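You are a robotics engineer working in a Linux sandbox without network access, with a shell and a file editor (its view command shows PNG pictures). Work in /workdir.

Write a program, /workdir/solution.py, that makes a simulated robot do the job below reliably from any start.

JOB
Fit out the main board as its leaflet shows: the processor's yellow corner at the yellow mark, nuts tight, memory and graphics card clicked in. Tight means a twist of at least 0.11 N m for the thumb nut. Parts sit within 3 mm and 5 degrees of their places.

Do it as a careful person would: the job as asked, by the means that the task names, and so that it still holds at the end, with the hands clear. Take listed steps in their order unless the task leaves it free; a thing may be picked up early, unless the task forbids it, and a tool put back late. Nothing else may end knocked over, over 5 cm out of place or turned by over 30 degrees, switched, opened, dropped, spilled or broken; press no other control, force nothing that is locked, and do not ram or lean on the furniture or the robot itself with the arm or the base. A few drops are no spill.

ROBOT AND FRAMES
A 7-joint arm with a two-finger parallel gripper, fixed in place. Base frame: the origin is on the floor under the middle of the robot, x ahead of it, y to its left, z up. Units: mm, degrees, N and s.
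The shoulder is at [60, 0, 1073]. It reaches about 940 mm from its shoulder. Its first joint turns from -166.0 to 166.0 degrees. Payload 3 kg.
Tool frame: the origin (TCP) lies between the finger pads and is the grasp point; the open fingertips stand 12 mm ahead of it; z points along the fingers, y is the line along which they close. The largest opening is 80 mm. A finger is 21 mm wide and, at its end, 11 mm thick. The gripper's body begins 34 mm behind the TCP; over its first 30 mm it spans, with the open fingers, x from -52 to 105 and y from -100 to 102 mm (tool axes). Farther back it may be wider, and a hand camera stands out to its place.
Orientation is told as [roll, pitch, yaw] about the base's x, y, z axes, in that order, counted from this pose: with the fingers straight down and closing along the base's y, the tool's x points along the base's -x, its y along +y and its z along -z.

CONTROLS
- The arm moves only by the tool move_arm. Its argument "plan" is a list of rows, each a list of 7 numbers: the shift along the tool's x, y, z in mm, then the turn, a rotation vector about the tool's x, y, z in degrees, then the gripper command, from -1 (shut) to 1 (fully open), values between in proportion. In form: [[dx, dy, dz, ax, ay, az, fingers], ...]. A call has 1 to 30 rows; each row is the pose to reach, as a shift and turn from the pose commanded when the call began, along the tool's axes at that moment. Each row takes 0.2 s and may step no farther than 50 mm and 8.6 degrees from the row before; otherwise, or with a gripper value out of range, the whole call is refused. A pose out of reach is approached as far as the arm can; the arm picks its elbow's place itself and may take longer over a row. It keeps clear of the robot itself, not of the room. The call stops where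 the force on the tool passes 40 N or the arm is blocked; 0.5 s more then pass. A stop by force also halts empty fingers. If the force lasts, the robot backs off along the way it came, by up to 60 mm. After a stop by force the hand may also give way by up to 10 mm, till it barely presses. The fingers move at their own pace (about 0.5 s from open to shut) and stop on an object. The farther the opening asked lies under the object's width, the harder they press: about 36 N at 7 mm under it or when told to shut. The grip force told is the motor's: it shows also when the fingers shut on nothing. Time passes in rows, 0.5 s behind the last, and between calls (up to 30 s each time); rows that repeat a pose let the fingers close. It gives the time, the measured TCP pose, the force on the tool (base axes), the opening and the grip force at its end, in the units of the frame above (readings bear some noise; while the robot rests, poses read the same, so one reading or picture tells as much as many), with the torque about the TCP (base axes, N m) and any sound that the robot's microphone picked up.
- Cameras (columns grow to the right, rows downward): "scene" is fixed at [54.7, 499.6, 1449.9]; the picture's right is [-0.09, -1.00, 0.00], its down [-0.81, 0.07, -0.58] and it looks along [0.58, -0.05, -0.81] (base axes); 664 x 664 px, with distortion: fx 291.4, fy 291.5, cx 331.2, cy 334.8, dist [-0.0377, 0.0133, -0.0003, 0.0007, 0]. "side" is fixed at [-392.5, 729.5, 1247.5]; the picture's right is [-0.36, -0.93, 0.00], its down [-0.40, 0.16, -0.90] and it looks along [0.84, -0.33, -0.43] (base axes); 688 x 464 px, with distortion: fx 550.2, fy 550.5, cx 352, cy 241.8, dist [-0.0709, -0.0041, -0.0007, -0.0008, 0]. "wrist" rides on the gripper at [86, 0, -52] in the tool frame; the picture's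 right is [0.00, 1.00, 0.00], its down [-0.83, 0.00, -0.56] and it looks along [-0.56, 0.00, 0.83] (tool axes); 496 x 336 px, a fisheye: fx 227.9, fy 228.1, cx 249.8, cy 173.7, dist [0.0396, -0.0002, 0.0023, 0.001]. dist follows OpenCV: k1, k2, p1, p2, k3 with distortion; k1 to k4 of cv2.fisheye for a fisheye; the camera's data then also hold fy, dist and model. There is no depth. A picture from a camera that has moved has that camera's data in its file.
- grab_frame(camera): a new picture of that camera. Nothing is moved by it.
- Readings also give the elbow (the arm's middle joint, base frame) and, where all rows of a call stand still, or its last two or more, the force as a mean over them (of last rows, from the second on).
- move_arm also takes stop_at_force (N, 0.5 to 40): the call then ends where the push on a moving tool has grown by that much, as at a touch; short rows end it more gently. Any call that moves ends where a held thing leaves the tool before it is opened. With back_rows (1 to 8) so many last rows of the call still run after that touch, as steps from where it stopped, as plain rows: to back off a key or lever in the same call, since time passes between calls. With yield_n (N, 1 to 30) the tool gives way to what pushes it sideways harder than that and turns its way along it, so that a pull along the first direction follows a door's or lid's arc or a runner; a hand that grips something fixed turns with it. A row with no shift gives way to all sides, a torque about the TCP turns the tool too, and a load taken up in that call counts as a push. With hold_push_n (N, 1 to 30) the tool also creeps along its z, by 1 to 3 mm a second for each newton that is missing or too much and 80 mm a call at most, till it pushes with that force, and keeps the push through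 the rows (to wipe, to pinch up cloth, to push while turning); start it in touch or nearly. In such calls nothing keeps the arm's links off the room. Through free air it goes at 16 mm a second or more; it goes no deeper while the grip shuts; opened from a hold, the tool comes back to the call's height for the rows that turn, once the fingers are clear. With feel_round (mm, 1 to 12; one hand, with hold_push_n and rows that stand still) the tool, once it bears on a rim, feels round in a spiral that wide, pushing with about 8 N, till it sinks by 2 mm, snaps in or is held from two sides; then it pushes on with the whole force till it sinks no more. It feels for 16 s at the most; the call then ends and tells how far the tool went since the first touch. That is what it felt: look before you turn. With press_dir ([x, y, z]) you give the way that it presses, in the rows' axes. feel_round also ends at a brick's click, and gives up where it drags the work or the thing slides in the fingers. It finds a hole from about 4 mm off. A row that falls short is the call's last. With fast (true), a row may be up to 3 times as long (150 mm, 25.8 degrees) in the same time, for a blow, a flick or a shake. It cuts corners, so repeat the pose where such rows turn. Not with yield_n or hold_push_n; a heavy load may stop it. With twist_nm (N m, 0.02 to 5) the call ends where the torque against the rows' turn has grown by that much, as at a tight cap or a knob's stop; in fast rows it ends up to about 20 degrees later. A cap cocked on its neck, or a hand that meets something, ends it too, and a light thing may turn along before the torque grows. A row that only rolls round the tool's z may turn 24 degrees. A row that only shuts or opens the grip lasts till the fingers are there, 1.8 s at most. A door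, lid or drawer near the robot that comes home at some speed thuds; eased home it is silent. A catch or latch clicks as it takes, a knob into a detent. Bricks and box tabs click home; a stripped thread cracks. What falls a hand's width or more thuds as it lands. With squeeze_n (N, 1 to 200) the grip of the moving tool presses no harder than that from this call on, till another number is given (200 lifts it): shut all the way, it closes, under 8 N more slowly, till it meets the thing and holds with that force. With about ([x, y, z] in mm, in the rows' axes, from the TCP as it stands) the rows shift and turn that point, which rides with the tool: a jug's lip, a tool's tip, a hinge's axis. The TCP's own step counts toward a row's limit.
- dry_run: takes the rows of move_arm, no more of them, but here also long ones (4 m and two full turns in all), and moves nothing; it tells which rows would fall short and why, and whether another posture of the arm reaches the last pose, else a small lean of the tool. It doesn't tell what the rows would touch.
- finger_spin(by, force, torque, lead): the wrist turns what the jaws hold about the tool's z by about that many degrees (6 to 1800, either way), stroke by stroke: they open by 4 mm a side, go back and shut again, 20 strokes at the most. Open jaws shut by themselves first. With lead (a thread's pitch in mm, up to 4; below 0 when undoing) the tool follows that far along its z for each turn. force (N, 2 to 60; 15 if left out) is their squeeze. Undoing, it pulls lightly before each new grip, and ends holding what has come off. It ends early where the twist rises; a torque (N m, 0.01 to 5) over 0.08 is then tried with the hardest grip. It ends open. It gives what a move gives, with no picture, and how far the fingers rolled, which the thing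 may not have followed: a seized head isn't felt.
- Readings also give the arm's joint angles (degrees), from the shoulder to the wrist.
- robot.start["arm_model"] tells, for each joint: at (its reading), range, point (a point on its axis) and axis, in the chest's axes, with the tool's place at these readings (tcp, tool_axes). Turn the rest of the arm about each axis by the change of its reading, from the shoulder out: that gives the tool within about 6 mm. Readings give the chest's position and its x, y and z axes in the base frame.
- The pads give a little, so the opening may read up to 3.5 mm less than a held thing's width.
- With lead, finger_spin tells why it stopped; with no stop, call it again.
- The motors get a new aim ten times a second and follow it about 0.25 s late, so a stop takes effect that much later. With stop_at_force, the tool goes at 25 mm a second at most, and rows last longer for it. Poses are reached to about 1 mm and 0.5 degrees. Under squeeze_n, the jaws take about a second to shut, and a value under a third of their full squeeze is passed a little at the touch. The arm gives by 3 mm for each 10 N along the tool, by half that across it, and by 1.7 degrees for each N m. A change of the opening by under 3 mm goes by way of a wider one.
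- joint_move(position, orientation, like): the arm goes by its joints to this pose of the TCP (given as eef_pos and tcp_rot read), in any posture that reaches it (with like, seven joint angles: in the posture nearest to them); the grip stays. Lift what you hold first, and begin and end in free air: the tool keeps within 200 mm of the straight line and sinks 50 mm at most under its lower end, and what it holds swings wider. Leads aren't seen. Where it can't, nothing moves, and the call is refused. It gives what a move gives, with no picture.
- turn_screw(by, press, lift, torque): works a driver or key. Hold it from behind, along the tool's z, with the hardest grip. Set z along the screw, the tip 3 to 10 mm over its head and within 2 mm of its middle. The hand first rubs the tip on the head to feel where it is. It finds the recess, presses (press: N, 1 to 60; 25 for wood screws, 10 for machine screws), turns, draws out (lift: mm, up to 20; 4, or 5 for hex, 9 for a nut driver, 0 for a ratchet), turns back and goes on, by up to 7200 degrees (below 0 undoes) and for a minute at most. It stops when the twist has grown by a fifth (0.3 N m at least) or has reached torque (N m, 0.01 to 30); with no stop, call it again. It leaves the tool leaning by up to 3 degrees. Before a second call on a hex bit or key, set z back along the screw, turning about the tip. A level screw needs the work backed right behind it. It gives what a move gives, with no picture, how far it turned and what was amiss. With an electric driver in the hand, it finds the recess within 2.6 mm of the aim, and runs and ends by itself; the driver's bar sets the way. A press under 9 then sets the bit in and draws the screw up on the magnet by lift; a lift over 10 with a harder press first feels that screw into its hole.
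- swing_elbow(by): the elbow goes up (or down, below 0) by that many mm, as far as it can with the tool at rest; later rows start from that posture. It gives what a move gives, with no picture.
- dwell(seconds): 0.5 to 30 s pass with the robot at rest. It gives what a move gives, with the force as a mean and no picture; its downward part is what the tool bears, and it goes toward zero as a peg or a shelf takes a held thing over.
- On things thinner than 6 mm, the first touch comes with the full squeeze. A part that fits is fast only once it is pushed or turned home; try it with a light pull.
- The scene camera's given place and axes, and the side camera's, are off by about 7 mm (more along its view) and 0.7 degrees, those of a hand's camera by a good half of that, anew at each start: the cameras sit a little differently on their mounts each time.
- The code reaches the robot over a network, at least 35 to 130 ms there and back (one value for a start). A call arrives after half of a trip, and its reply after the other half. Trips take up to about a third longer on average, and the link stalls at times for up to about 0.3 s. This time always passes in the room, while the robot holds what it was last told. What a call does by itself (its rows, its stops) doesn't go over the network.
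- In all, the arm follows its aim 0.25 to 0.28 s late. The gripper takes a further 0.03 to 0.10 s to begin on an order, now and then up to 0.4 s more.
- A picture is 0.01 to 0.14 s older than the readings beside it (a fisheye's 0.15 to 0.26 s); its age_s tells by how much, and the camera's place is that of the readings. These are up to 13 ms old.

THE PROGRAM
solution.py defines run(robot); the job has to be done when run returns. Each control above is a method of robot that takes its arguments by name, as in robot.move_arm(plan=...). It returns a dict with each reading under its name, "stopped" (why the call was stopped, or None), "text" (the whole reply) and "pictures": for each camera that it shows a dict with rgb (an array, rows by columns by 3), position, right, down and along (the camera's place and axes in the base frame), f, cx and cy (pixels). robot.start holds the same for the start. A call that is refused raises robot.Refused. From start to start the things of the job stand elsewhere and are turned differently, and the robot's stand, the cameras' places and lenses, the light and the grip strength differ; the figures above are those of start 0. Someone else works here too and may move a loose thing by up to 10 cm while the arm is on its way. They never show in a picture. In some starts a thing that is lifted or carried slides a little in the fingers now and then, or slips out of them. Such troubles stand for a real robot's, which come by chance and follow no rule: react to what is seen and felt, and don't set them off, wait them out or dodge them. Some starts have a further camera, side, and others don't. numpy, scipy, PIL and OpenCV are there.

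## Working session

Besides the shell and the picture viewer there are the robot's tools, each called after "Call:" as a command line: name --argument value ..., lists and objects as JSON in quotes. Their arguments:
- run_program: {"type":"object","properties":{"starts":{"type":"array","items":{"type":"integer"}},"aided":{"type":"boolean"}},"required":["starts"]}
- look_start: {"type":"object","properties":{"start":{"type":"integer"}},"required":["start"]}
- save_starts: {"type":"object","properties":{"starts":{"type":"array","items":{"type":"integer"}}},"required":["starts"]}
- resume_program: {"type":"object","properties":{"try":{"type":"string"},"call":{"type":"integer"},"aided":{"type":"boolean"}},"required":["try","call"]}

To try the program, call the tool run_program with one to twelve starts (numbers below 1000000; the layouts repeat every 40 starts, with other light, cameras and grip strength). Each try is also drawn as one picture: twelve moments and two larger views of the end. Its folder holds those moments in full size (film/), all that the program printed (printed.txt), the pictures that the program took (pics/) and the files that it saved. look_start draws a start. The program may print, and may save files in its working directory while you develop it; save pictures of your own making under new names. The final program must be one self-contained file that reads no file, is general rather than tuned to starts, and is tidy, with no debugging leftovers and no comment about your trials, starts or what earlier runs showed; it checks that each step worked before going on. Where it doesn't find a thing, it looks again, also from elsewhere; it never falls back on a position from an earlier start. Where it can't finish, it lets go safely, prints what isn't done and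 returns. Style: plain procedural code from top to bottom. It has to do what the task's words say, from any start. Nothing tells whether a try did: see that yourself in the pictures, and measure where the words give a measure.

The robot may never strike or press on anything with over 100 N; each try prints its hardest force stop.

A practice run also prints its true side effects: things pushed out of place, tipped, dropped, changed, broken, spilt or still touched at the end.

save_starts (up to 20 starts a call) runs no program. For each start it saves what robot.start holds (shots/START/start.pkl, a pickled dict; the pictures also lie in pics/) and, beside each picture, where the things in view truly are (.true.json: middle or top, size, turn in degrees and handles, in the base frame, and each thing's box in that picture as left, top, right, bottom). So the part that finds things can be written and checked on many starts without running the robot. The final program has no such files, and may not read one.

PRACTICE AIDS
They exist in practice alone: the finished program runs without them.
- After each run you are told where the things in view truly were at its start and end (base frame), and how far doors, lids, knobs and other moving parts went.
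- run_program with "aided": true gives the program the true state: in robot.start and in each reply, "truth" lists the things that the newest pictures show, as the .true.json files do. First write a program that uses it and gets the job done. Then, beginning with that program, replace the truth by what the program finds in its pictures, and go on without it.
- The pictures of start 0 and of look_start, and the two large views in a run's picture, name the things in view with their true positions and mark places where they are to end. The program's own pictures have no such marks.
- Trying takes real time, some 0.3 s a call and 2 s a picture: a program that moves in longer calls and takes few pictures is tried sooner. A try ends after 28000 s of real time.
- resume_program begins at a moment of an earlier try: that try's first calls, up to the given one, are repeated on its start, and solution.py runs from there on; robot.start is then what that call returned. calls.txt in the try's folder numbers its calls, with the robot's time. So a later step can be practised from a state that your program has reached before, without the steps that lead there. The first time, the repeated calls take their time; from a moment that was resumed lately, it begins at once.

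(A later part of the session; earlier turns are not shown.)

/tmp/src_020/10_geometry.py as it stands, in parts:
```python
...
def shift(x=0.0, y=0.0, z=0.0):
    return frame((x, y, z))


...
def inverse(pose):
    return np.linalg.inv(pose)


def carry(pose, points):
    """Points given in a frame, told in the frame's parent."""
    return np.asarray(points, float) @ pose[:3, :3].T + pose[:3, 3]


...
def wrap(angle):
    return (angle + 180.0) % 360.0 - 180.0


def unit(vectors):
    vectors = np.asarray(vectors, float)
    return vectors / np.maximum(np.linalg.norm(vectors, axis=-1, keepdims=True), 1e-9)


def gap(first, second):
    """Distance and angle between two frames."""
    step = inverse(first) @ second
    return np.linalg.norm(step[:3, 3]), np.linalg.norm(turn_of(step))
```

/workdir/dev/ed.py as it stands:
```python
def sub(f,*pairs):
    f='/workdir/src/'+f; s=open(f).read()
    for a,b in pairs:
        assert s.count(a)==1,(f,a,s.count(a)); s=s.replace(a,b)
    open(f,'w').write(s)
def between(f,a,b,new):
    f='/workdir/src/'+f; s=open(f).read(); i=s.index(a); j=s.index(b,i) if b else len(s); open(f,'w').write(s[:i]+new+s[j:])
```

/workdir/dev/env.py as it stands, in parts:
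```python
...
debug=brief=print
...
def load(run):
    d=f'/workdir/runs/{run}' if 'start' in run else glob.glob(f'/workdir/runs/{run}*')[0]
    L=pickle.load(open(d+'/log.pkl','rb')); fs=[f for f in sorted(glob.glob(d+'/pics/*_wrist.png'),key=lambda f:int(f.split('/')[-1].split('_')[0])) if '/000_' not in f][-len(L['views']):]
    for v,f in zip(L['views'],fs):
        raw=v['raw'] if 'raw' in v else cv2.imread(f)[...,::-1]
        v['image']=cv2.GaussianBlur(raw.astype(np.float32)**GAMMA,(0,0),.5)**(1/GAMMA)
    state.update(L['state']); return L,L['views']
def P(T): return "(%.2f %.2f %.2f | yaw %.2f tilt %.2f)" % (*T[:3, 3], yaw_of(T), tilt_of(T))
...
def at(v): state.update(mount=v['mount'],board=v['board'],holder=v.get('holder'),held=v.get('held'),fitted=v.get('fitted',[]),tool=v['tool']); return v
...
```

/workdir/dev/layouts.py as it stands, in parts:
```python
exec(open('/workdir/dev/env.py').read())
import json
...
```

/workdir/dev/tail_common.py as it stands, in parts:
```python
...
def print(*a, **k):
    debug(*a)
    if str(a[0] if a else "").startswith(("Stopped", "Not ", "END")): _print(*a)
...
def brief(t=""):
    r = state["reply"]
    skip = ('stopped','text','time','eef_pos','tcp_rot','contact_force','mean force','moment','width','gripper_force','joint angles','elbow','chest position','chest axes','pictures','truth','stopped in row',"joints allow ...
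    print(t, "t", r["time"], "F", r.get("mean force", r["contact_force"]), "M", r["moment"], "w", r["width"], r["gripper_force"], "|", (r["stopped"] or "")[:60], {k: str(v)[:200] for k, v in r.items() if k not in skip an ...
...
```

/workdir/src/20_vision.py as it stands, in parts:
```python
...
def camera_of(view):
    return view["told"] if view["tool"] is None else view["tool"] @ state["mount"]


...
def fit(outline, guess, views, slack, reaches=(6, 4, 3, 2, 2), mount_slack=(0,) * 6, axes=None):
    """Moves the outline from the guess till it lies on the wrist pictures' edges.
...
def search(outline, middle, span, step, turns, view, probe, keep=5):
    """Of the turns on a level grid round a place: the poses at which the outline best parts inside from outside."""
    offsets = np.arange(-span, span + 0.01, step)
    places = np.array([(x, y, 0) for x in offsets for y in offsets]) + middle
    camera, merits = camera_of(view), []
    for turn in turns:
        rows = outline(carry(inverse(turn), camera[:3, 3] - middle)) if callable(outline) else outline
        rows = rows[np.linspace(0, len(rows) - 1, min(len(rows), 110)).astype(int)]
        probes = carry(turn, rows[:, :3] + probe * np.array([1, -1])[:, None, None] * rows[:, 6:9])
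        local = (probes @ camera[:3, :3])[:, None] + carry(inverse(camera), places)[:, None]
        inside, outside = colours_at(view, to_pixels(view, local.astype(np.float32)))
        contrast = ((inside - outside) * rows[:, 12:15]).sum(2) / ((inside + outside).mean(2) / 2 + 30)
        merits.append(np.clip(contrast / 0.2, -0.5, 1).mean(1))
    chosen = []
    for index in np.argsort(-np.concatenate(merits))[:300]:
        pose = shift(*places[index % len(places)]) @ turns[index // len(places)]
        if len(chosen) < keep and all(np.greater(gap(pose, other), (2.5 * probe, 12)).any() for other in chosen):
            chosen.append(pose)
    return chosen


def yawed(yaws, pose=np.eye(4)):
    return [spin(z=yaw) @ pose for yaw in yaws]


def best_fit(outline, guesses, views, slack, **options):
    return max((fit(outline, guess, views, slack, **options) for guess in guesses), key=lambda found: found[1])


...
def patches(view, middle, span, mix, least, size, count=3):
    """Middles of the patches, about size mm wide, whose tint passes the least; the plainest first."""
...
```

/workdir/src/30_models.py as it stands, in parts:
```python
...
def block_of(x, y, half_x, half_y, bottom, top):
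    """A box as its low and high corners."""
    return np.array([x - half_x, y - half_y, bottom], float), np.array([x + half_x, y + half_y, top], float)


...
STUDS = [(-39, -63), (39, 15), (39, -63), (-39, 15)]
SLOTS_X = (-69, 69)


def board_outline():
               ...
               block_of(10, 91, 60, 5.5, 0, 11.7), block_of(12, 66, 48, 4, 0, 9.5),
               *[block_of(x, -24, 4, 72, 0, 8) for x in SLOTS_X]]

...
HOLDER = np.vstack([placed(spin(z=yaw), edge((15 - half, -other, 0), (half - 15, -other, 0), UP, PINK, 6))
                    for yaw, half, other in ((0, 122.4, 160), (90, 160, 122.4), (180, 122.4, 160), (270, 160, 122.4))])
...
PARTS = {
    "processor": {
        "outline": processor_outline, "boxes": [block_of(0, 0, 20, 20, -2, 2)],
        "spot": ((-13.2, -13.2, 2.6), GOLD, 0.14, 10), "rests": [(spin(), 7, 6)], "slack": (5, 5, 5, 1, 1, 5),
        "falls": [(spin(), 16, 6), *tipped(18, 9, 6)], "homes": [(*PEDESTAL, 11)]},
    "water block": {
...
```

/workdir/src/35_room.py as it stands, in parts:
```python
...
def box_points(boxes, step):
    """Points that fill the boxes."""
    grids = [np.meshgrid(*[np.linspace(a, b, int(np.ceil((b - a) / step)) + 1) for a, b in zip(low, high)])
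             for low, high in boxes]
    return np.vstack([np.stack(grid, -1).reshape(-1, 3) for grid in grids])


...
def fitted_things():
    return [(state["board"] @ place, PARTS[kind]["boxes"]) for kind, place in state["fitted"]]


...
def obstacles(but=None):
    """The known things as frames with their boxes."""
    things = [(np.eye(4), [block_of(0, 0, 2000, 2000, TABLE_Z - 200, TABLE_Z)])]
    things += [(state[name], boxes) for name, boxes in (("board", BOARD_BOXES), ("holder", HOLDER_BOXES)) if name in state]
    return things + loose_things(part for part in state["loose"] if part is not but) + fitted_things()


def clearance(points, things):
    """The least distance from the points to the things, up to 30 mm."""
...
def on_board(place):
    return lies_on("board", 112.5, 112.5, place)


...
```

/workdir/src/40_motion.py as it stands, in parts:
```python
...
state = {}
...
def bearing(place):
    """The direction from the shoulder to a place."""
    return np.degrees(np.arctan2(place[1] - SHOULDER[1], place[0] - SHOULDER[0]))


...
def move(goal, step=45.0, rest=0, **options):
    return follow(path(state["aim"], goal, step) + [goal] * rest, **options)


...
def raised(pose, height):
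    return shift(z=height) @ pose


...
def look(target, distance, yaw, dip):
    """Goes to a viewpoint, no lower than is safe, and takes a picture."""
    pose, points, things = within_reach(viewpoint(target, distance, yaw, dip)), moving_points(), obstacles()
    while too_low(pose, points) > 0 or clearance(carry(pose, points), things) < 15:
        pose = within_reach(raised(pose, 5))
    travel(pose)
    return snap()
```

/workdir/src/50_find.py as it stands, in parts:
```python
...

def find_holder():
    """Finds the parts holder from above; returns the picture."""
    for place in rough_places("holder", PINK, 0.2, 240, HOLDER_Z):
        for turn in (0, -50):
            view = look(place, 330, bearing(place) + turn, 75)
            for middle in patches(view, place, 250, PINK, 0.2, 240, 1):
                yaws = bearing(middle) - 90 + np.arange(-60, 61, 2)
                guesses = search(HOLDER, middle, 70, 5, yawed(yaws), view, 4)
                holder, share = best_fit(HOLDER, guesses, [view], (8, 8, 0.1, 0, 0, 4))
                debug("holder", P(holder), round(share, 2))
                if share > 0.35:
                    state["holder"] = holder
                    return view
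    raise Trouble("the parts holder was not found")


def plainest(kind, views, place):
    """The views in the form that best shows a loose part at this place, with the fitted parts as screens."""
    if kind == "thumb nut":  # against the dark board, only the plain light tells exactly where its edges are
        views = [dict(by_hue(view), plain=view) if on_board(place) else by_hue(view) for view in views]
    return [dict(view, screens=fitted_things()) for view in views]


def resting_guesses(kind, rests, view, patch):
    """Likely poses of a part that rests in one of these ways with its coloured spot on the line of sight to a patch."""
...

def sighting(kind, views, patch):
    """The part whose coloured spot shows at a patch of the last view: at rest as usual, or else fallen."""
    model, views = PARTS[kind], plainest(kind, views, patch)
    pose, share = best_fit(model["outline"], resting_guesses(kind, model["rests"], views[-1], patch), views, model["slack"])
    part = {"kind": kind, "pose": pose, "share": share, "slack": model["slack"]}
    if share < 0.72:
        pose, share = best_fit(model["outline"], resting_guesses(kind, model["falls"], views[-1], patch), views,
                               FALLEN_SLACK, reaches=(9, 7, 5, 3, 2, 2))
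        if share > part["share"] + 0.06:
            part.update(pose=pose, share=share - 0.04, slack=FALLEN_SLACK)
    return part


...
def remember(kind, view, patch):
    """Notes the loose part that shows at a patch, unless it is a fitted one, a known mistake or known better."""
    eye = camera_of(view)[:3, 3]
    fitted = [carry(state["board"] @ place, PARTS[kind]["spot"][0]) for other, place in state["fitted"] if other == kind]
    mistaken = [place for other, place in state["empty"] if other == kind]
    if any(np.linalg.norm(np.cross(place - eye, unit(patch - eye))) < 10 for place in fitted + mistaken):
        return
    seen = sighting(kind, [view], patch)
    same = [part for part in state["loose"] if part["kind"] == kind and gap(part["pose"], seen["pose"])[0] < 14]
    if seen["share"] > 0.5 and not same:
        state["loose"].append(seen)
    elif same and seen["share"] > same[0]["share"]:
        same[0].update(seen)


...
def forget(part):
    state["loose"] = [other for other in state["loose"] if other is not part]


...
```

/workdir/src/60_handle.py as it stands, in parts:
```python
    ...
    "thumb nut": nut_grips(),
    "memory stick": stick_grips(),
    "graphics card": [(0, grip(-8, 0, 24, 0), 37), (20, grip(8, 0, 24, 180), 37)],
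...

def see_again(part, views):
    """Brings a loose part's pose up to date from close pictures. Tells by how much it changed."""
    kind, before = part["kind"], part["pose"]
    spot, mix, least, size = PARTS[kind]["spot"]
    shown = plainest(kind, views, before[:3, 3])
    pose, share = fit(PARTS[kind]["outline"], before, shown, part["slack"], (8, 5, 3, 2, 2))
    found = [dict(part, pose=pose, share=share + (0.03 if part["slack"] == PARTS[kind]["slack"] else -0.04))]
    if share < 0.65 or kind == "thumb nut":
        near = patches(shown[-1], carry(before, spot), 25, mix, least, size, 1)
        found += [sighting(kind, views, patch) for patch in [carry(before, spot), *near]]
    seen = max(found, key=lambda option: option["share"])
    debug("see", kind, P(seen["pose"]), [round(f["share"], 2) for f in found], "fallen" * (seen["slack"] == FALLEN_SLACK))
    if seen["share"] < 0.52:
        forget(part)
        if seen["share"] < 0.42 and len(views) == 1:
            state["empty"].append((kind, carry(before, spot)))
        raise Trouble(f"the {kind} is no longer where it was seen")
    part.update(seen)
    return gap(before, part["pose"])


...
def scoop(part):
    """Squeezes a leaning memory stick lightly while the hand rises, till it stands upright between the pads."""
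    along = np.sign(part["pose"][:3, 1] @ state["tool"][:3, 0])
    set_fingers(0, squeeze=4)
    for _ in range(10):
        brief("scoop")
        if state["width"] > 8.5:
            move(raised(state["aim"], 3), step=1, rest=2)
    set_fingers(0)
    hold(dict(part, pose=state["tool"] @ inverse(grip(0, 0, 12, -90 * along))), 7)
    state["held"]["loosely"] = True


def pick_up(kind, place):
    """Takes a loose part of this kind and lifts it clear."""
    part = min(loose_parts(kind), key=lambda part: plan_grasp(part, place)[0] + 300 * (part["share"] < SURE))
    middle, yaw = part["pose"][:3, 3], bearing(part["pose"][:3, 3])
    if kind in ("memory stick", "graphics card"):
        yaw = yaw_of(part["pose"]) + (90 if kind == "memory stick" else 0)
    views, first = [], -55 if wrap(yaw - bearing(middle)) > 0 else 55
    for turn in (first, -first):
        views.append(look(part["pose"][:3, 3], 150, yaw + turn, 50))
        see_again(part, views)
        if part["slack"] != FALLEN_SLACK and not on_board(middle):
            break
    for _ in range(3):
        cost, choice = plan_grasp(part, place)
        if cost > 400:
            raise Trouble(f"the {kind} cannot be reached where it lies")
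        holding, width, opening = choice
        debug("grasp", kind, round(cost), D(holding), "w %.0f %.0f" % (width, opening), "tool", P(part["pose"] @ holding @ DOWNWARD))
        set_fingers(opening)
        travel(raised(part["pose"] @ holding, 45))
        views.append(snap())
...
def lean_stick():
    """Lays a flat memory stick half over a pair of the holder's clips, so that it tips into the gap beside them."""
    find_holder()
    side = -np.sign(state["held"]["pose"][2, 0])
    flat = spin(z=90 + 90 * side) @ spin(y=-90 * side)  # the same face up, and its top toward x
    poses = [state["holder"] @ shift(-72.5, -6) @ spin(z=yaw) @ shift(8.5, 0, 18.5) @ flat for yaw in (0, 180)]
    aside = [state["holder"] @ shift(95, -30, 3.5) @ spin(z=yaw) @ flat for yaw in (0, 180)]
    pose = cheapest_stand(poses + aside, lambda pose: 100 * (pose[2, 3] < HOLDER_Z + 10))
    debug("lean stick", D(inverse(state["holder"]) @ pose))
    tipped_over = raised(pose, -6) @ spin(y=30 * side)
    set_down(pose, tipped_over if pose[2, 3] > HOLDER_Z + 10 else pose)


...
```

```bash
cd /workdir && cat > /tmp/e3.py <<'EOF'
exec(open('/workdir/dev/ed.py').read())
sub('20_vision.py',
('''    camera, merits = camera_of(view), []
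    for turn in turns:
        rows = outline(carry(inverse(turn), camera[:3, 3] - middle)) if callable(outline) else outline
        rows = rows[np.linspace(0, len(rows) - 1, min(len(rows), 110)).astype(int)]
''','''    camera, merits, drawn_for = camera_of(view), [], np.zeros(3)
    for turn in turns:
        eye = carry(inverse(turn), camera[:3, 3] - middle)
        if unit(eye) @ unit(drawn_for) < 0.985:
            rows, drawn_for = outline(eye) if callable(outline) else outline, eye
            rows = rows[np.linspace(0, len(rows) - 1, min(len(rows), 110)).astype(int)]
'''))
sub('50_find.py',
('''                yaws = bearing(middle) - 90 + np.arange(-60, 61, 2)
                guesses = search(HOLDER, middle, 70, 5, yawed(yaws), view, 4)
''','''                guesses = search(HOLDER, middle, 70, 5, yawed(bearing(middle) + np.arange(-150, -61, 2)), view, 4)
                guesses += [state["holder"]] if "holder" in state else []
'''),
('''def sighting(kind, views, patch):
    """The part whose coloured spot shows at a patch of the last view: at rest as usual, or else fallen."""
    model, views = PARTS[kind], plainest(kind, views, patch)
    pose, share = best_fit(model["outline"], resting_guesses(kind, model["rests"], views[-1], patch), views, model["slack"])
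    part = {"kind": kind, "pose": pose, "share": share, "slack": model["slack"]}
    if share < 0.72:
        pose, share = best_fit(model["outline"], resting_guesses(kind, model["falls"], views[-1], patch), views,
                               FALLEN_SLACK, reaches=(9, 7, 5, 3, 2, 2))
        if share > part["share"] + 0.06:
            part.update(pose=pose, share=share - 0.04, slack=FALLEN_SLACK)
    return part
''','''def loose_fit(kind, guess, views, slack):
    """A loose part fitted to the views. Its share counts less if it has fallen, and where it would sink into things."""
    fallen = slack == FALLEN_SLACK
    pose, share = fit(PARTS[kind]["outline"], guess, views, slack, (9, 7, 5, 3, 2, 2) if fallen else (7, 5, 3, 2, 2))
    if any(other == kind and gap(state["board"] @ place, pose)[0] < 15 for other, place in state["fitted"]):
        share = 0.0
    if fallen:
        sunk = -clearance(carry(pose, box_points(PARTS[kind]["boxes"], 8)), obstacles()[:3] + fitted_things())
        share -= 0.05 + 0.015 * max(sunk - 2, 0)
    return {"kind": kind, "pose": pose, "share": share, "slack": slack}


def clearest(parts):
    return max(parts, key=lambda part: part["share"])


def sighting(kind, views, patch):
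    """The part whose coloured spot shows at a patch of the last view: at rest as usual, or else fallen."""
    model, views = PARTS[kind], plainest(kind, views, patch)
    found = [loose_fit(kind, guess, views, model["slack"])
             for guess in resting_guesses(kind, model["rests"], views[-1], patch)]
    if clearest(found)["share"] < 0.72:
        for guess in resting_guesses(kind, model["falls"], views[-1], patch):
            found.append(loose_fit(kind, guess, views[-1:], FALLEN_SLACK))
        if len(views) > 1:  # one view tells their distance poorly
            fallen = sorted((part for part in found if part["slack"] == FALLEN_SLACK), key=lambda part: -part["share"])
            found = [part for part in found if part["slack"] != FALLEN_SLACK]
            for part in fallen[:4]:
                sight = unit(part["pose"][:3, 3] - camera_of(views[-1])[:3, 3])
                found += [loose_fit(kind, shift(*(k * sight)) @ part["pose"], views, FALLEN_SLACK) for k in (-9, 0, 9)]
    return clearest(found)
'''),
('''    mistaken = [place for other, place in state["empty"] if other == kind]
''','''    mistaken = [place for other, place in state["empty"] if other == kind]
    if kind == "memory stick":
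        mistaken += list(carry(state["board"], RED_LATCHES))
'''))
sub('30_models.py',
('''SLOTS_X = (-69, 69)
''','''SLOTS_X = (-69, 69)
RED_LATCHES = [(x, -92.4, 11) for x in SLOTS_X]
'''),
('''*[block_of(x, -24, 4, 72, 0, 8) for x in SLOTS_X]]''','''*[block_of(x, -24, 4, 72, 0, 8) for x in SLOTS_X], *[block_of(x, y, 4, 4, 0, 11) for x, y in STUDS]]'''))
between('60_handle.py','''    pose, share = fit(PARTS[kind]["outline"], before, shown''','''    debug("see", kind''','''    found = [loose_fit(kind, before, shown, part["slack"])]
    found[0]["share"] += 0.02
    if found[0]["share"] < 0.67 or kind == "thumb nut" or part["slack"] == FALLEN_SLACK:
        near = patches(shown[-1], carry(before, spot), 30, mix, least, size, 1)
        found += [sighting(kind, views, patch) for patch in near or [carry(before, spot)]]
    seen = clearest(found)
''')
sub('60_handle.py',('''    find_holder()
    side = -np.sign''','''    side = -np.sign'''),
('''    for _ in range(10):
        brief("scoop")
        if state["width"] > 8.5:
            move(raised(state["aim"], 3), step=1, rest=2)
''','''    for _ in range(10):
        brief("scoop")
        if state["width"] < 8.5:
            break
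        move(raised(state["aim"], 3), step=1, rest=2)
'''))
EOF
python3 /tmp/e3.py && cat > /tmp/c12.py <<'EOF'
exec(open('/workdir/dev/env.py').read())
for run,truth in (('021_start5',(569,464,778)),('021_start3',(540,446,777)),('021_start7',(664,348,778))):
    L,V=load(run); print('==',run,truth)
    idx=[v['n'] for v in V if v['tag'].endswith('take/pick_up/look') and len(v['fitted'])==1 and V[v['n']+1]['tag'].endswith('take/pick_up/look')][:3]
    for i in idx:
        at(V[i]); state['loose']=[]; state['empty']=[]; t=time.time()
        p=patches(V[i],np.array(truth,float),80,*PARTS['memory stick']['spot'][1:],4)
        for q in p: remember('memory stick',V[i],q)
        if not state['loose']: print('none'); continue
        part=clearest(state['loose']); print(i,P(part['pose']),round(part['share'],2),len(state['loose']),round(time.time()-t))
        try:
            see_again(part,V[i:i+2])
        except Trouble as e: print(e)
        print(round(time.time()-t))
EOF
python3 /tmp/c12.py
```

```text
== 021_start5 (569, 464, 778)
none
37 (564.96 457.89 774.98 | yaw -128.60 tilt 47.12) 0.52 1 7
see memory stick (569.26 464.43 777.74 | yaw -126.74 tilt 78.67) [np.float64(0.49), 0.56] fallen
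17
43 (569.73 465.20 775.86 | yaw -127.40 tilt 78.88) 0.72 1 7
see memory stick (568.91 464.36 777.60 | yaw -126.69 tilt 77.97) [0.68, 0.66] fallen
18
== 021_start3 (540, 446, 777)
17 (543.66 440.41 774.99 | yaw -65.43 tilt 48.46) 0.58 1 7
see memory stick (539.28 446.59 776.76 | yaw -63.64 tilt 78.02) [np.float64(0.47), 0.69] fallen
18
23 (543.81 440.37 775.16 | yaw -65.41 tilt 46.80) 0.57 1 7
see memory stick (539.26 446.52 776.86 | yaw -63.63 tilt 77.55) [np.float64(0.31), 0.69] fallen
18
29 (544.14 440.62 775.82 | yaw -65.97 tilt 49.54) 0.55 1 7
see memory stick (539.22 446.62 776.76 | yaw -63.62 tilt 77.89) [np.float64(0.32), 0.7] fallen
19
== 021_start7 (664, 348, 778)
17 (663.56 347.67 776.94 | yaw -56.55 tilt 89.21) 0.65 1 9
see memory stick (663.33 348.02 777.38 | yaw -56.88 tilt 88.93) [np.float64(0.7), np.float64(0.68)] fallen
20
32 (663.57 347.95 779.72 | yaw -56.94 tilt 79.53) 0.71 1 8
see memory stick (663.93 348.10 777.03 | yaw -56.79 tilt 89.46) [np.float64(0.65), np.float64(0.64)] fallen
19
37 (646.34 345.43 783.52 | yaw -73.51 tilt 88.77) 0.7 1 8
see memory stick (645.61 346.36 784.05 | yaw -70.80 tilt 89.00) [0.34, np.float64(0.33)] fallen
the memory stick is no longer where it was seen
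20
```

```bash
cd /workdir && cat > /tmp/e4.py <<'EOF'
exec(open('/workdir/dev/ed.py').read())
sub('60_handle.py',
('''    views, first = [], -55 if wrap(yaw - bearing(middle)) > 0 else 55
    for turn in (first, -first):
        views.append(look(part["pose"][:3, 3], 150, yaw + turn, 50))
        see_again(part, views)
        if part["slack"] != FALLEN_SLACK and not on_board(middle):
            break
''','''    turn = -55 if wrap(yaw - bearing(middle)) > 0 else 55
    views = [look(middle, 150, yaw + turn, 50)]
    if not has_fallen(part):
        see_again(part, views)
    if has_fallen(part):
        views.append(look(middle, 150, yaw - turn, 50))
        see_again(part, views)
'''),
('''or kind == "thumb nut" or part["slack"] == FALLEN_SLACK:''','''or kind == "thumb nut" or has_fallen(part):'''),
('''    if seen["share"] < 0.52:
        forget(part)
        if seen["share"] < 0.42 and len(views) == 1:
''','''    if seen["share"] < (0.47 if has_fallen(seen) else 0.52):
        forget(part)
        if seen["share"] < 0.4:
'''),
('''def see_again(part, views):''','''def has_fallen(part):
    return part["slack"] == FALLEN_SLACK or on_board(part["pose"][:3, 3])


def see_again(part, views):'''))
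sub('50_find.py',('''    if seen["share"] > 0.5 and not same:''','''    if seen["share"] > 0.47 and not same:'''))
EOF
python3 /tmp/e4.py && ./build.sh dev/tail_common.py
```

```text
(no output)
```

Call:
run_program --starts '[35,8,7,16,42,5,4,11,26,33]'

```text
start 35: the program ran to its end; ended at 1621 s after 443 calls; force stops 0; side effects: none; picture: runs/022_start35/film.png
truly, at the start (base frame, mm): main board middle [579.0, 548.0, 765.0], turned 39.0 degrees; processor middle [299.0, 596.0, 760.0], turned -45.0 degrees; water block middle [429.0, 674.0, 762.0], turned 149.0 degrees; thumb nut middle [190.0, 811.0, 753.0], turned 129.0 degrees; thumb nut middle [123.0, 713.0, 753.0], turned -79.0 degrees; thumb nut middle [237.0, 590.0, 753.0], turned 43.0 degrees; thumb nut middle [279.0, 654.0, 762.0], turned 145.0 degrees; memory stick middle [268.0, 790.0, 769.0], turned -45.0 degrees; memory stick middle [304.0, 754.0, 769.0], turned -45.0 degrees; graphics card middle [424.0, 807.0, 805.0], turned -45.0 degrees; keycap middle [626.0, 269.0, 746.0], turned -50.0 degrees; keycap middle [665.0, 308.0, 746.0], turned -39.0 degrees; keycap middle [663.0, 232.0, 746.0], turned -42.0 degrees; keycap middle [702.0, 271.0, 746.0], turned -45.0 degrees; keycap middle [704.0, 346.0, 746.0], turned -50.0 degrees
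truly, at the end (base frame, mm): main board middle [547.0, 516.0, 765.0], turned 39.0 degrees; processor middle [562.0, 498.0, 773.0], turned 39.0 degrees; water block middle [562.0, 498.0, 787.0], turned -141.0 degrees; thumb nut middle [617.0, 492.0, 794.0], turned 1.0 degrees; thumb nut middle [556.0, 443.0, 794.0], turned -165.0 degrees; thumb nut middle [568.0, 553.0, 794.0], turned -7.0 degrees; thumb nut middle [507.0, 503.0, 794.0], turned 43.0 degrees; memory stick middle [616.0, 541.0, 790.0], turned 39.0 degrees; memory stick middle [509.0, 454.0, 790.0], turned 39.0 degrees; graphics card middle [505.0, 586.0, 826.0], turned 39.0 degrees; keycap middle [626.0, 269.0, 746.0], turned -50.0 degrees; keycap middle [665.0, 308.0, 746.0], turned -39.0 degrees; keycap middle [663.0, 232.0, 746.0], turned -42.0 degrees; keycap middle [702.0, 271.0, 746.0], turned -45.0 degrees; keycap middle [704.0, 346.0, 746.0], turned -50.0 degrees
END real 1207 cpu 89 {'grab_frame': (88, 118), 'move_arm': (335, 429), 'finger_spin': (20, 448)} fitted 9

start 8: the program ran to its end; ended at 1793 s after 515 calls; force stops 0; side effects: none; picture: runs/022_start8/film.png
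truly, at the start (base frame, mm): main board middle [734.0, -28.0, 765.0], turned 91.0 degrees; processor middle [613.0, 189.0, 760.0], turned -92.0 degrees; water block middle [733.0, 200.0, 767.0], turned -92.0 degrees; thumb nut middle [708.0, 412.0, 753.0], turned -90.0 degrees; thumb nut middle [590.0, 293.0, 762.0], turned 167.0 degrees; thumb nut middle [610.0, 251.0, 762.0], turned 134.0 degrees; thumb nut middle [663.0, 261.0, 762.0], turned -54.0 degrees; memory stick middle [734.0, 343.0, 769.0], turned -92.0 degrees; memory stick middle [732.0, 293.0, 769.0], turned -92.0 degrees; graphics card middle [852.0, 242.0, 805.0], turned -92.0 degrees; parts holder middle [735.0, 245.0, 759.0], turned -92.0 degrees
truly, at the end (base frame, mm): main board middle [733.0, -27.0, 765.0], turned 91.0 degrees; processor middle [757.0, -26.0, 773.0], turned 91.0 degrees; water block middle [757.0, -26.0, 787.0], turned -89.0 degrees; thumb nut middle [795.0, 13.0, 794.0], turned 161.0 degrees; thumb nut middle [717.0, 12.0, 794.0], turned 13.0 degrees; thumb nut middle [796.0, -65.0, 794.0], turned -151.0 degrees; memory stick middle [756.0, 43.0, 790.0], turned 91.0 degrees; memory stick middle [758.0, -95.0, 790.0], turned 91.0 degrees; graphics card middle [652.0, -17.0, 826.0], turned 91.0 degrees; parts holder middle [736.0, 247.0, 759.0], turned -93.0 degrees
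END real 1334 cpu 148 {'grab_frame': (107, 140), 'move_arm': (389, 447), 'finger_spin': (19, 482)} fitted 9

start 7: the program ran to its end; ended at 1688 s after 478 calls; force stops 0; side effects: none; picture: runs/022_start7/film.png
truly, at the start (base frame, mm): main board middle [666.0, 351.0, 765.0], turned -72.0 degrees; processor middle [417.0, 462.0, 760.0], turned -41.0 degrees; water block middle [525.0, 535.0, 762.0], turned 136.0 degrees; thumb nut middle [215.0, 570.0, 753.0], turned -94.0 degrees; thumb nut middle [242.0, 646.0, 753.0], turned -27.0 degrees; thumb nut middle [328.0, 540.0, 762.0], turned -176.0 degrees; thumb nut middle [379.0, 531.0, 762.0], turned -119.0 degrees; memory stick middle [374.0, 653.0, 769.0], turned -41.0 degrees; memory stick middle [411.0, 620.0, 769.0], turned -41.0 degrees; graphics card middle [528.0, 681.0, 805.0], turned -41.0 degrees
truly, at the end (base frame, mm): main board middle [663.0, 351.0, 765.0], turned -72.0 degrees; processor middle [640.0, 343.0, 773.0], turned -72.0 degrees; water block middle [641.0, 343.0, 787.0], turned 108.0 degrees; thumb nut middle [665.0, 392.0, 794.0], turned 150.0 degrees; thumb nut middle [615.0, 294.0, 794.0], turned -146.0 degrees; thumb nut middle [689.0, 318.0, 794.0], turned -19.0 degrees; thumb nut middle [591.0, 368.0, 794.0], turned 140.0 degrees; memory stick middle [661.0, 278.0, 790.0], turned -72.0 degrees; memory stick middle [619.0, 409.0, 790.0], turned -72.0 degrees; graphics card middle [743.0, 365.0, 826.0], turned -72.0 degrees
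END real 1357 cpu 152 {'grab_frame': (94, 125), 'move_arm': (366, 418), 'finger_spin': (18, 499)} fitted 9

start 16: the program ran to its end; ended at 1877 s after 542 calls; force stops 0; side effects: none; picture: runs/022_start16/film.png
truly, at the start (base frame, mm): main board middle [717.0, 459.0, 765.0], turned -119.0 degrees; processor middle [444.0, 517.0, 760.0], turned -43.0 degrees; water block middle [550.0, 619.0, 766.0], turned 137.0 degrees; thumb nut middle [307.0, 772.0, 753.0], turned 125.0 degrees; thumb nut middle [325.0, 580.0, 762.0], turned 37.0 degrees; thumb nut middle [416.0, 586.0, 762.0], turned -134.0 degrees; thumb nut middle [368.0, 511.0, 748.0], turned 138.0 degrees; memory stick middle [405.0, 709.0, 769.0], turned -43.0 degrees; memory stick middle [442.0, 676.0, 769.0], turned -43.0 degrees; graphics card middle [560.0, 734.0, 805.0], turned -43.0 degrees
truly, at the end (base frame, mm): main board middle [663.0, 401.0, 765.0], turned -120.0 degrees; processor middle [643.0, 413.0, 773.0], turned -120.0 degrees; water block middle [642.0, 413.0, 787.0], turned 60.0 degrees; thumb nut middle [656.0, 359.0, 794.0], turned 76.0 degrees; thumb nut middle [695.0, 427.0, 794.0], turned 66.0 degrees; thumb nut middle [628.0, 466.0, 794.0], turned -163.0 degrees; thumb nut middle [589.0, 398.0, 794.0], turned -56.0 degrees; memory stick middle [608.0, 353.0, 790.0], turned -120.0 degrees; memory stick middle [677.0, 473.0, 790.0], turned -120.0 degrees; graphics card middle [727.0, 351.0, 826.0], turned -120.0 degrees
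END real 1401 cpu 142 {'grab_frame': (108, 140), 'move_arm': (415, 456), 'finger_spin': (19, 540)} fitted 9

start 42: the program ran to its end; ended at 1716 s after 484 calls; force stops 0; side effects: none; picture: runs/022_start42/film.png
truly, at the start (base frame, mm): main board middle [664.0, 430.0, 765.0], turned 144.0 degrees; processor middle [449.0, 531.0, 760.0], turned -46.0 degrees; water block middle [525.0, 624.0, 767.0], turned -46.0 degrees; thumb nut middle [379.0, 639.0, 762.0], turned 49.0 degrees; thumb nut middle [264.0, 662.0, 753.0], turned 49.0 degrees; thumb nut middle [428.0, 615.0, 762.0], turned -71.0 degrees; thumb nut middle [362.0, 509.0, 753.0], turned -120.0 degrees; memory stick middle [423.0, 725.0, 769.0], turned -46.0 degrees; memory stick middle [457.0, 688.0, 769.0], turned -46.0 degrees; graphics card middle [579.0, 739.0, 805.0], turned -46.0 degrees
truly, at the end (base frame, mm): main board middle [639.0, 411.0, 765.0], turned 148.0 degrees; processor middle [651.0, 432.0, 773.0], turned 149.0 degrees; water block middle [651.0, 431.0, 787.0], turned -32.0 degrees; thumb nut middle [597.0, 419.0, 794.0], turned -23.0 degrees; thumb nut middle [638.0, 485.0, 794.0], turned -19.0 degrees; thumb nut middle [705.0, 444.0, 794.0], turned -138.0 degrees; thumb nut middle [664.0, 378.0, 794.0], turned -123.0 degrees; memory stick middle [592.0, 468.0, 790.0], turned 148.0 degrees; memory stick middle [710.0, 395.0, 790.0], turned 148.0 degrees; graphics card middle [587.0, 348.0, 826.0], turned 148.0 degrees
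END real 1248 cpu 92 {'grab_frame': (91, 129), 'move_arm': (371, 485), 'finger_spin': (22, 436)} fitted 9

start 5: the program ran to its end; ended at 1523 s after 409 calls; force stops 0; side effects: none; picture: runs/022_start5/film.png
truly, at the start (base frame, mm): main board middle [580.0, 494.0, 765.0], turned 53.0 degrees; processor middle [293.0, 569.0, 760.0], turned -45.0 degrees; water block middle [405.0, 617.0, 762.0], turned 150.0 degrees; thumb nut middle [148.0, 677.0, 762.0], turned 105.0 degrees; thumb nut middle [183.0, 774.0, 753.0], turned -31.0 degrees; thumb nut middle [292.0, 641.0, 762.0], turned -23.0 degrees; thumb nut middle [218.0, 594.0, 762.0], turned 140.0 degrees; memory stick middle [262.0, 763.0, 769.0], turned -45.0 degrees; memory stick middle [297.0, 728.0, 769.0], turned -45.0 degrees; graphics card middle [418.0, 780.0, 805.0], turned -45.0 degrees; keycap middle [626.0, 269.0, 746.0], turned -50.0 degrees; keycap middle [665.0, 308.0, 746.0], turned -39.0 degrees; keycap middle [663.0, 232.0, 746.0], turned -42.0 degrees; keycap middle [702.0, 271.0, 746.0], turned -45.0 degrees; keycap middle [704.0, 346.0, 746.0], turned -50.0 degrees; keycap middle [741.0, 310.0, 746.0], turned -42.0 degrees
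truly, at the end (base frame, mm): main board middle [568.0, 481.0, 765.0], turned 52.0 degrees; processor middle [587.0, 466.0, 773.0], turned 52.0 degrees; water block middle [587.0, 466.0, 787.0], turned 52.0 degrees; thumb nut middle [641.0, 473.0, 794.0], turned -69.0 degrees; thumb nut middle [532.0, 460.0, 794.0], turned -144.0 degrees; thumb nut middle [593.0, 411.0, 794.0], turned -76.0 degrees; thumb nut middle [580.0, 521.0, 794.0], turned 136.0 degrees; memory stick middle [630.0, 520.0, 790.0], turned 52.0 degrees; memory stick middle [544.0, 412.0, 790.0], turned 52.0 degrees; graphics card middle [511.0, 539.0, 826.0], turned 52.0 degrees; keycap middle [626.0, 269.0, 746.0], turned -50.0 degrees; keycap middle [665.0, 308.0, 746.0], turned -39.0 degrees; keycap middle [663.0, 232.0, 746.0], turned -42.0 degrees; keycap middle [702.0, 271.0, 746.0], turned -45.0 degrees; keycap middle [704.0, 346.0, 746.0], turned -50.0 degrees; keycap middle [741.0, 310.0, 746.0], turned -42.0 degrees
END real 1127 cpu 86 {'grab_frame': (83, 109), 'move_arm': (306, 384), 'finger_spin': (20, 439)} fitted 9

start 4: the program ran to its end; ended at 1520 s after 332 calls; force stops 0; side effects: none; picture: runs/022_start4/film.png
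truly, at the start (base frame, mm): main board middle [629.0, 423.0, 765.0], turned 6.0 degrees; processor middle [341.0, 491.0, 760.0], turned -48.0 degrees; water block middle [453.0, 588.0, 766.0], turned 143.0 degrees; thumb nut middle [172.0, 535.0, 753.0], turned 28.0 degrees; thumb nut middle [220.0, 616.0, 762.0], turned -131.0 degrees; thumb nut middle [329.0, 571.0, 762.0], turned 178.0 degrees; thumb nut middle [264.0, 464.0, 753.0], turned -165.0 degrees; memory stick middle [321.0, 685.0, 769.0], turned -48.0 degrees; memory stick middle [354.0, 648.0, 769.0], turned -48.0 degrees; graphics card middle [477.0, 695.0, 805.0], turned -48.0 degrees; parts holder middle [390.0, 615.0, 759.0], turned -48.0 degrees
truly, at the end (base frame, mm): main board middle [629.0, 423.0, 765.0], turned 6.0 degrees; processor middle [566.0, 420.0, 776.0], turned 12.0 degrees; water block middle [453.0, 588.0, 766.0], turned 143.0 degrees; thumb nut middle [172.0, 535.0, 753.0], turned 28.0 degrees; thumb nut middle [220.0, 616.0, 762.0], turned -131.0 degrees; thumb nut middle [329.0, 571.0, 762.0], turned 178.0 degrees; thumb nut middle [264.0, 464.0, 753.0], turned -165.0 degrees; memory stick middle [321.0, 685.0, 769.0], turned -48.0 degrees; memory stick middle [354.0, 648.0, 769.0], turned -48.0 degrees; graphics card middle [477.0, 695.0, 805.0], turned -48.0 degrees; parts holder middle [390.0, 615.0, 759.0], turned -48.0 degrees
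Stopped: the hand met something on its way to the processor. Not fitted: processor, water block, thumb nut, thumb nut, thumb nut, thumb nut, memory stick, memory stick, graphics card.
END real 1750 cpu 912 {'grab_frame': (136, 186), 'move_arm': (196, 432)} fitted 0

start 11: the program ran to its end; ended at 1314 s after 356 calls; force stops 0; side effects: none; picture: runs/022_start11/film.png
truly, at the start (base frame, mm): main board middle [687.0, -174.0, 765.0], turned -95.0 degrees; processor middle [533.0, 60.0, 760.0], turned -90.0 degrees; water block middle [637.0, 22.0, 762.0], turned 81.0 degrees; thumb nut middle [566.0, 270.0, 753.0], turned 117.0 degrees; thumb nut middle [502.0, 280.0, 753.0], turned -8.0 degrees; thumb nut middle [547.0, 137.0, 762.0], turned 177.0 degrees; thumb nut middle [478.0, 106.0, 753.0], turned 52.0 degrees; memory stick middle [648.0, 219.0, 769.0], turned -90.0 degrees; memory stick middle [648.0, 169.0, 769.0], turned -90.0 degrees; graphics card middle [771.0, 121.0, 805.0], turned -90.0 degrees; keycap middle [533.0, -403.0, 746.0], turned -95.0 degrees; keycap middle [588.0, -403.0, 746.0], turned -84.0 degrees; keycap middle [533.0, -455.0, 746.0], turned -87.0 degrees; keycap middle [588.0, -455.0, 746.0], turned -90.0 degrees; keycap middle [643.0, -403.0, 746.0], turned -95.0 degrees; keycap middle [643.0, -455.0, 746.0], turned -87.0 degrees
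truly, at the end (base frame, mm): main board middle [686.0, -173.0, 765.0], turned -95.0 degrees; processor middle [662.0, -171.0, 773.0], turned -95.0 degrees; water block middle [663.0, -171.0, 787.0], turned 85.0 degrees; thumb nut middle [620.0, -206.0, 794.0], turned 12.0 degrees; thumb nut middle [698.0, -213.0, 794.0], turned -150.0 degrees; thumb nut middle [627.0, -128.0, 794.0], turned 119.0 degrees; thumb nut middle [705.0, -135.0, 794.0], turned 34.0 degrees; memory stick middle [656.0, -239.0, 790.0], turned -95.0 degrees; memory stick middle [668.0, -102.0, 790.0], turned -95.0 degrees; graphics card middle [765.0, -191.0, 826.0], turned -95.0 degrees; keycap middle [533.0, -403.0, 746.0], turned -95.0 degrees; keycap middle [588.0, -403.0, 746.0], turned -84.0 degrees; keycap middle [533.0, -455.0, 746.0], turned -87.0 degrees; keycap middle [588.0, -455.0, 746.0], turned -90.0 degrees; keycap middle [643.0, -403.0, 746.0], turned -95.0 degrees; keycap middle [643.0, -455.0, 746.0], turned -87.0 degrees
END real 954 cpu 70 {'grab_frame': (81, 105), 'move_arm': (255, 284), 'finger_spin': (20, 392)} fitted 9

start 26: the program ran to its end; ended at 1465 s after 411 calls; force stops 0; side effects: none; picture: runs/022_start26/film.png
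truly, at the start (base frame, mm): main board middle [641.0, 488.0, 765.0], turned -149.0 degrees; processor middle [370.0, 525.0, 760.0], turned -45.0 degrees; water block middle [444.0, 621.0, 767.0], turned -45.0 degrees; thumb nut middle [349.0, 799.0, 753.0], turned 72.0 degrees; thumb nut middle [271.0, 730.0, 753.0], turned 172.0 degrees; thumb nut middle [288.0, 555.0, 762.0], turned -85.0 degrees; thumb nut middle [252.0, 563.0, 753.0], turned -45.0 degrees; memory stick middle [339.0, 719.0, 769.0], turned -45.0 degrees; memory stick middle [374.0, 684.0, 769.0], turned -45.0 degrees; graphics card middle [494.0, 737.0, 805.0], turned -45.0 degrees
truly, at the end (base frame, mm): main board middle [603.0, 459.0, 765.0], turned -145.0 degrees; processor middle [590.0, 479.0, 773.0], turned -144.0 degrees; water block middle [590.0, 479.0, 787.0], turned 35.0 degrees; thumb nut middle [644.0, 469.0, 794.0], turned 143.0 degrees; thumb nut middle [535.0, 488.0, 794.0], turned 33.0 degrees; thumb nut middle [599.0, 533.0, 794.0], turned -85.0 degrees; thumb nut middle [580.0, 424.0, 794.0], turned -60.0 degrees; memory stick middle [533.0, 439.0, 790.0], turned -145.0 degrees; memory stick middle [646.0, 519.0, 790.0], turned -145.0 degrees; graphics card middle [641.0, 387.0, 826.0], turned -145.0 degrees
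END real 1092 cpu 79 {'grab_frame': (87, 123), 'move_arm': (304, 381), 'finger_spin': (20, 408)} fitted 9

start 33: the program ran to its end; ended at 1578 s after 477 calls; force stops 0; side effects: none; picture: runs/022_start33/film.png
truly, at the start (base frame, mm): main board middle [563.0, 262.0, 765.0], turned 1.0 degrees; processor middle [308.0, 386.0, 760.0], turned -47.0 degrees; water block middle [385.0, 479.0, 767.0], turned -47.0 degrees; thumb nut middle [203.0, 462.0, 762.0], turned 62.0 degrees; thumb nut middle [182.0, 575.0, 753.0], turned 45.0 degrees; thumb nut middle [234.0, 433.0, 762.0], turned 48.0 degrees; thumb nut middle [257.0, 459.0, 762.0], turned 51.0 degrees; memory stick middle [283.0, 580.0, 769.0], turned -47.0 degrees; memory stick middle [317.0, 544.0, 769.0], turned -47.0 degrees; graphics card middle [439.0, 593.0, 805.0], turned -47.0 degrees; keycap middle [626.0, 57.0, 746.0], turned -50.0 degrees; keycap middle [665.0, 95.0, 746.0], turned -39.0 degrees; keycap middle [663.0, 20.0, 746.0], turned -42.0 degrees; keycap middle [702.0, 59.0, 746.0], turned -45.0 degrees; keycap middle [704.0, 134.0, 746.0], turned -50.0 degrees; keycap middle [741.0, 98.0, 746.0], turned -42.0 degrees
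truly, at the end (base frame, mm): main board middle [562.0, 262.0, 765.0], turned 0.0 degrees; processor middle [562.0, 238.0, 773.0], turned 1.0 degrees; water block middle [562.0, 238.0, 787.0], turned 1.0 degrees; thumb nut middle [601.0, 199.0, 794.0], turned -25.0 degrees; thumb nut middle [523.0, 277.0, 794.0], turned -128.0 degrees; thumb nut middle [601.0, 277.0, 794.0], turned -31.0 degrees; thumb nut middle [523.0, 199.0, 794.0], turned -2.0 degrees; memory stick middle [631.0, 238.0, 790.0], turned 0.0 degrees; memory stick middle [493.0, 237.0, 790.0], turned 0.0 degrees; graphics card middle [572.0, 343.0, 826.0], turned 1.0 degrees; keycap middle [626.0, 57.0, 746.0], turned -50.0 degrees; keycap middle [665.0, 95.0, 746.0], turned -39.0 degrees; keycap middle [663.0, 20.0, 746.0], turned -42.0 degrees; keycap middle [702.0, 59.0, 746.0], turned -45.0 degrees; keycap middle [704.0, 134.0, 746.0], turned -50.0 degrees; keycap middle [741.0, 98.0, 746.0], turned -42.0 degrees
END real 1226 cpu 92 {'grab_frame': (97, 134), 'move_arm': (361, 442), 'finger_spin': (19, 438)} fitted 9
```

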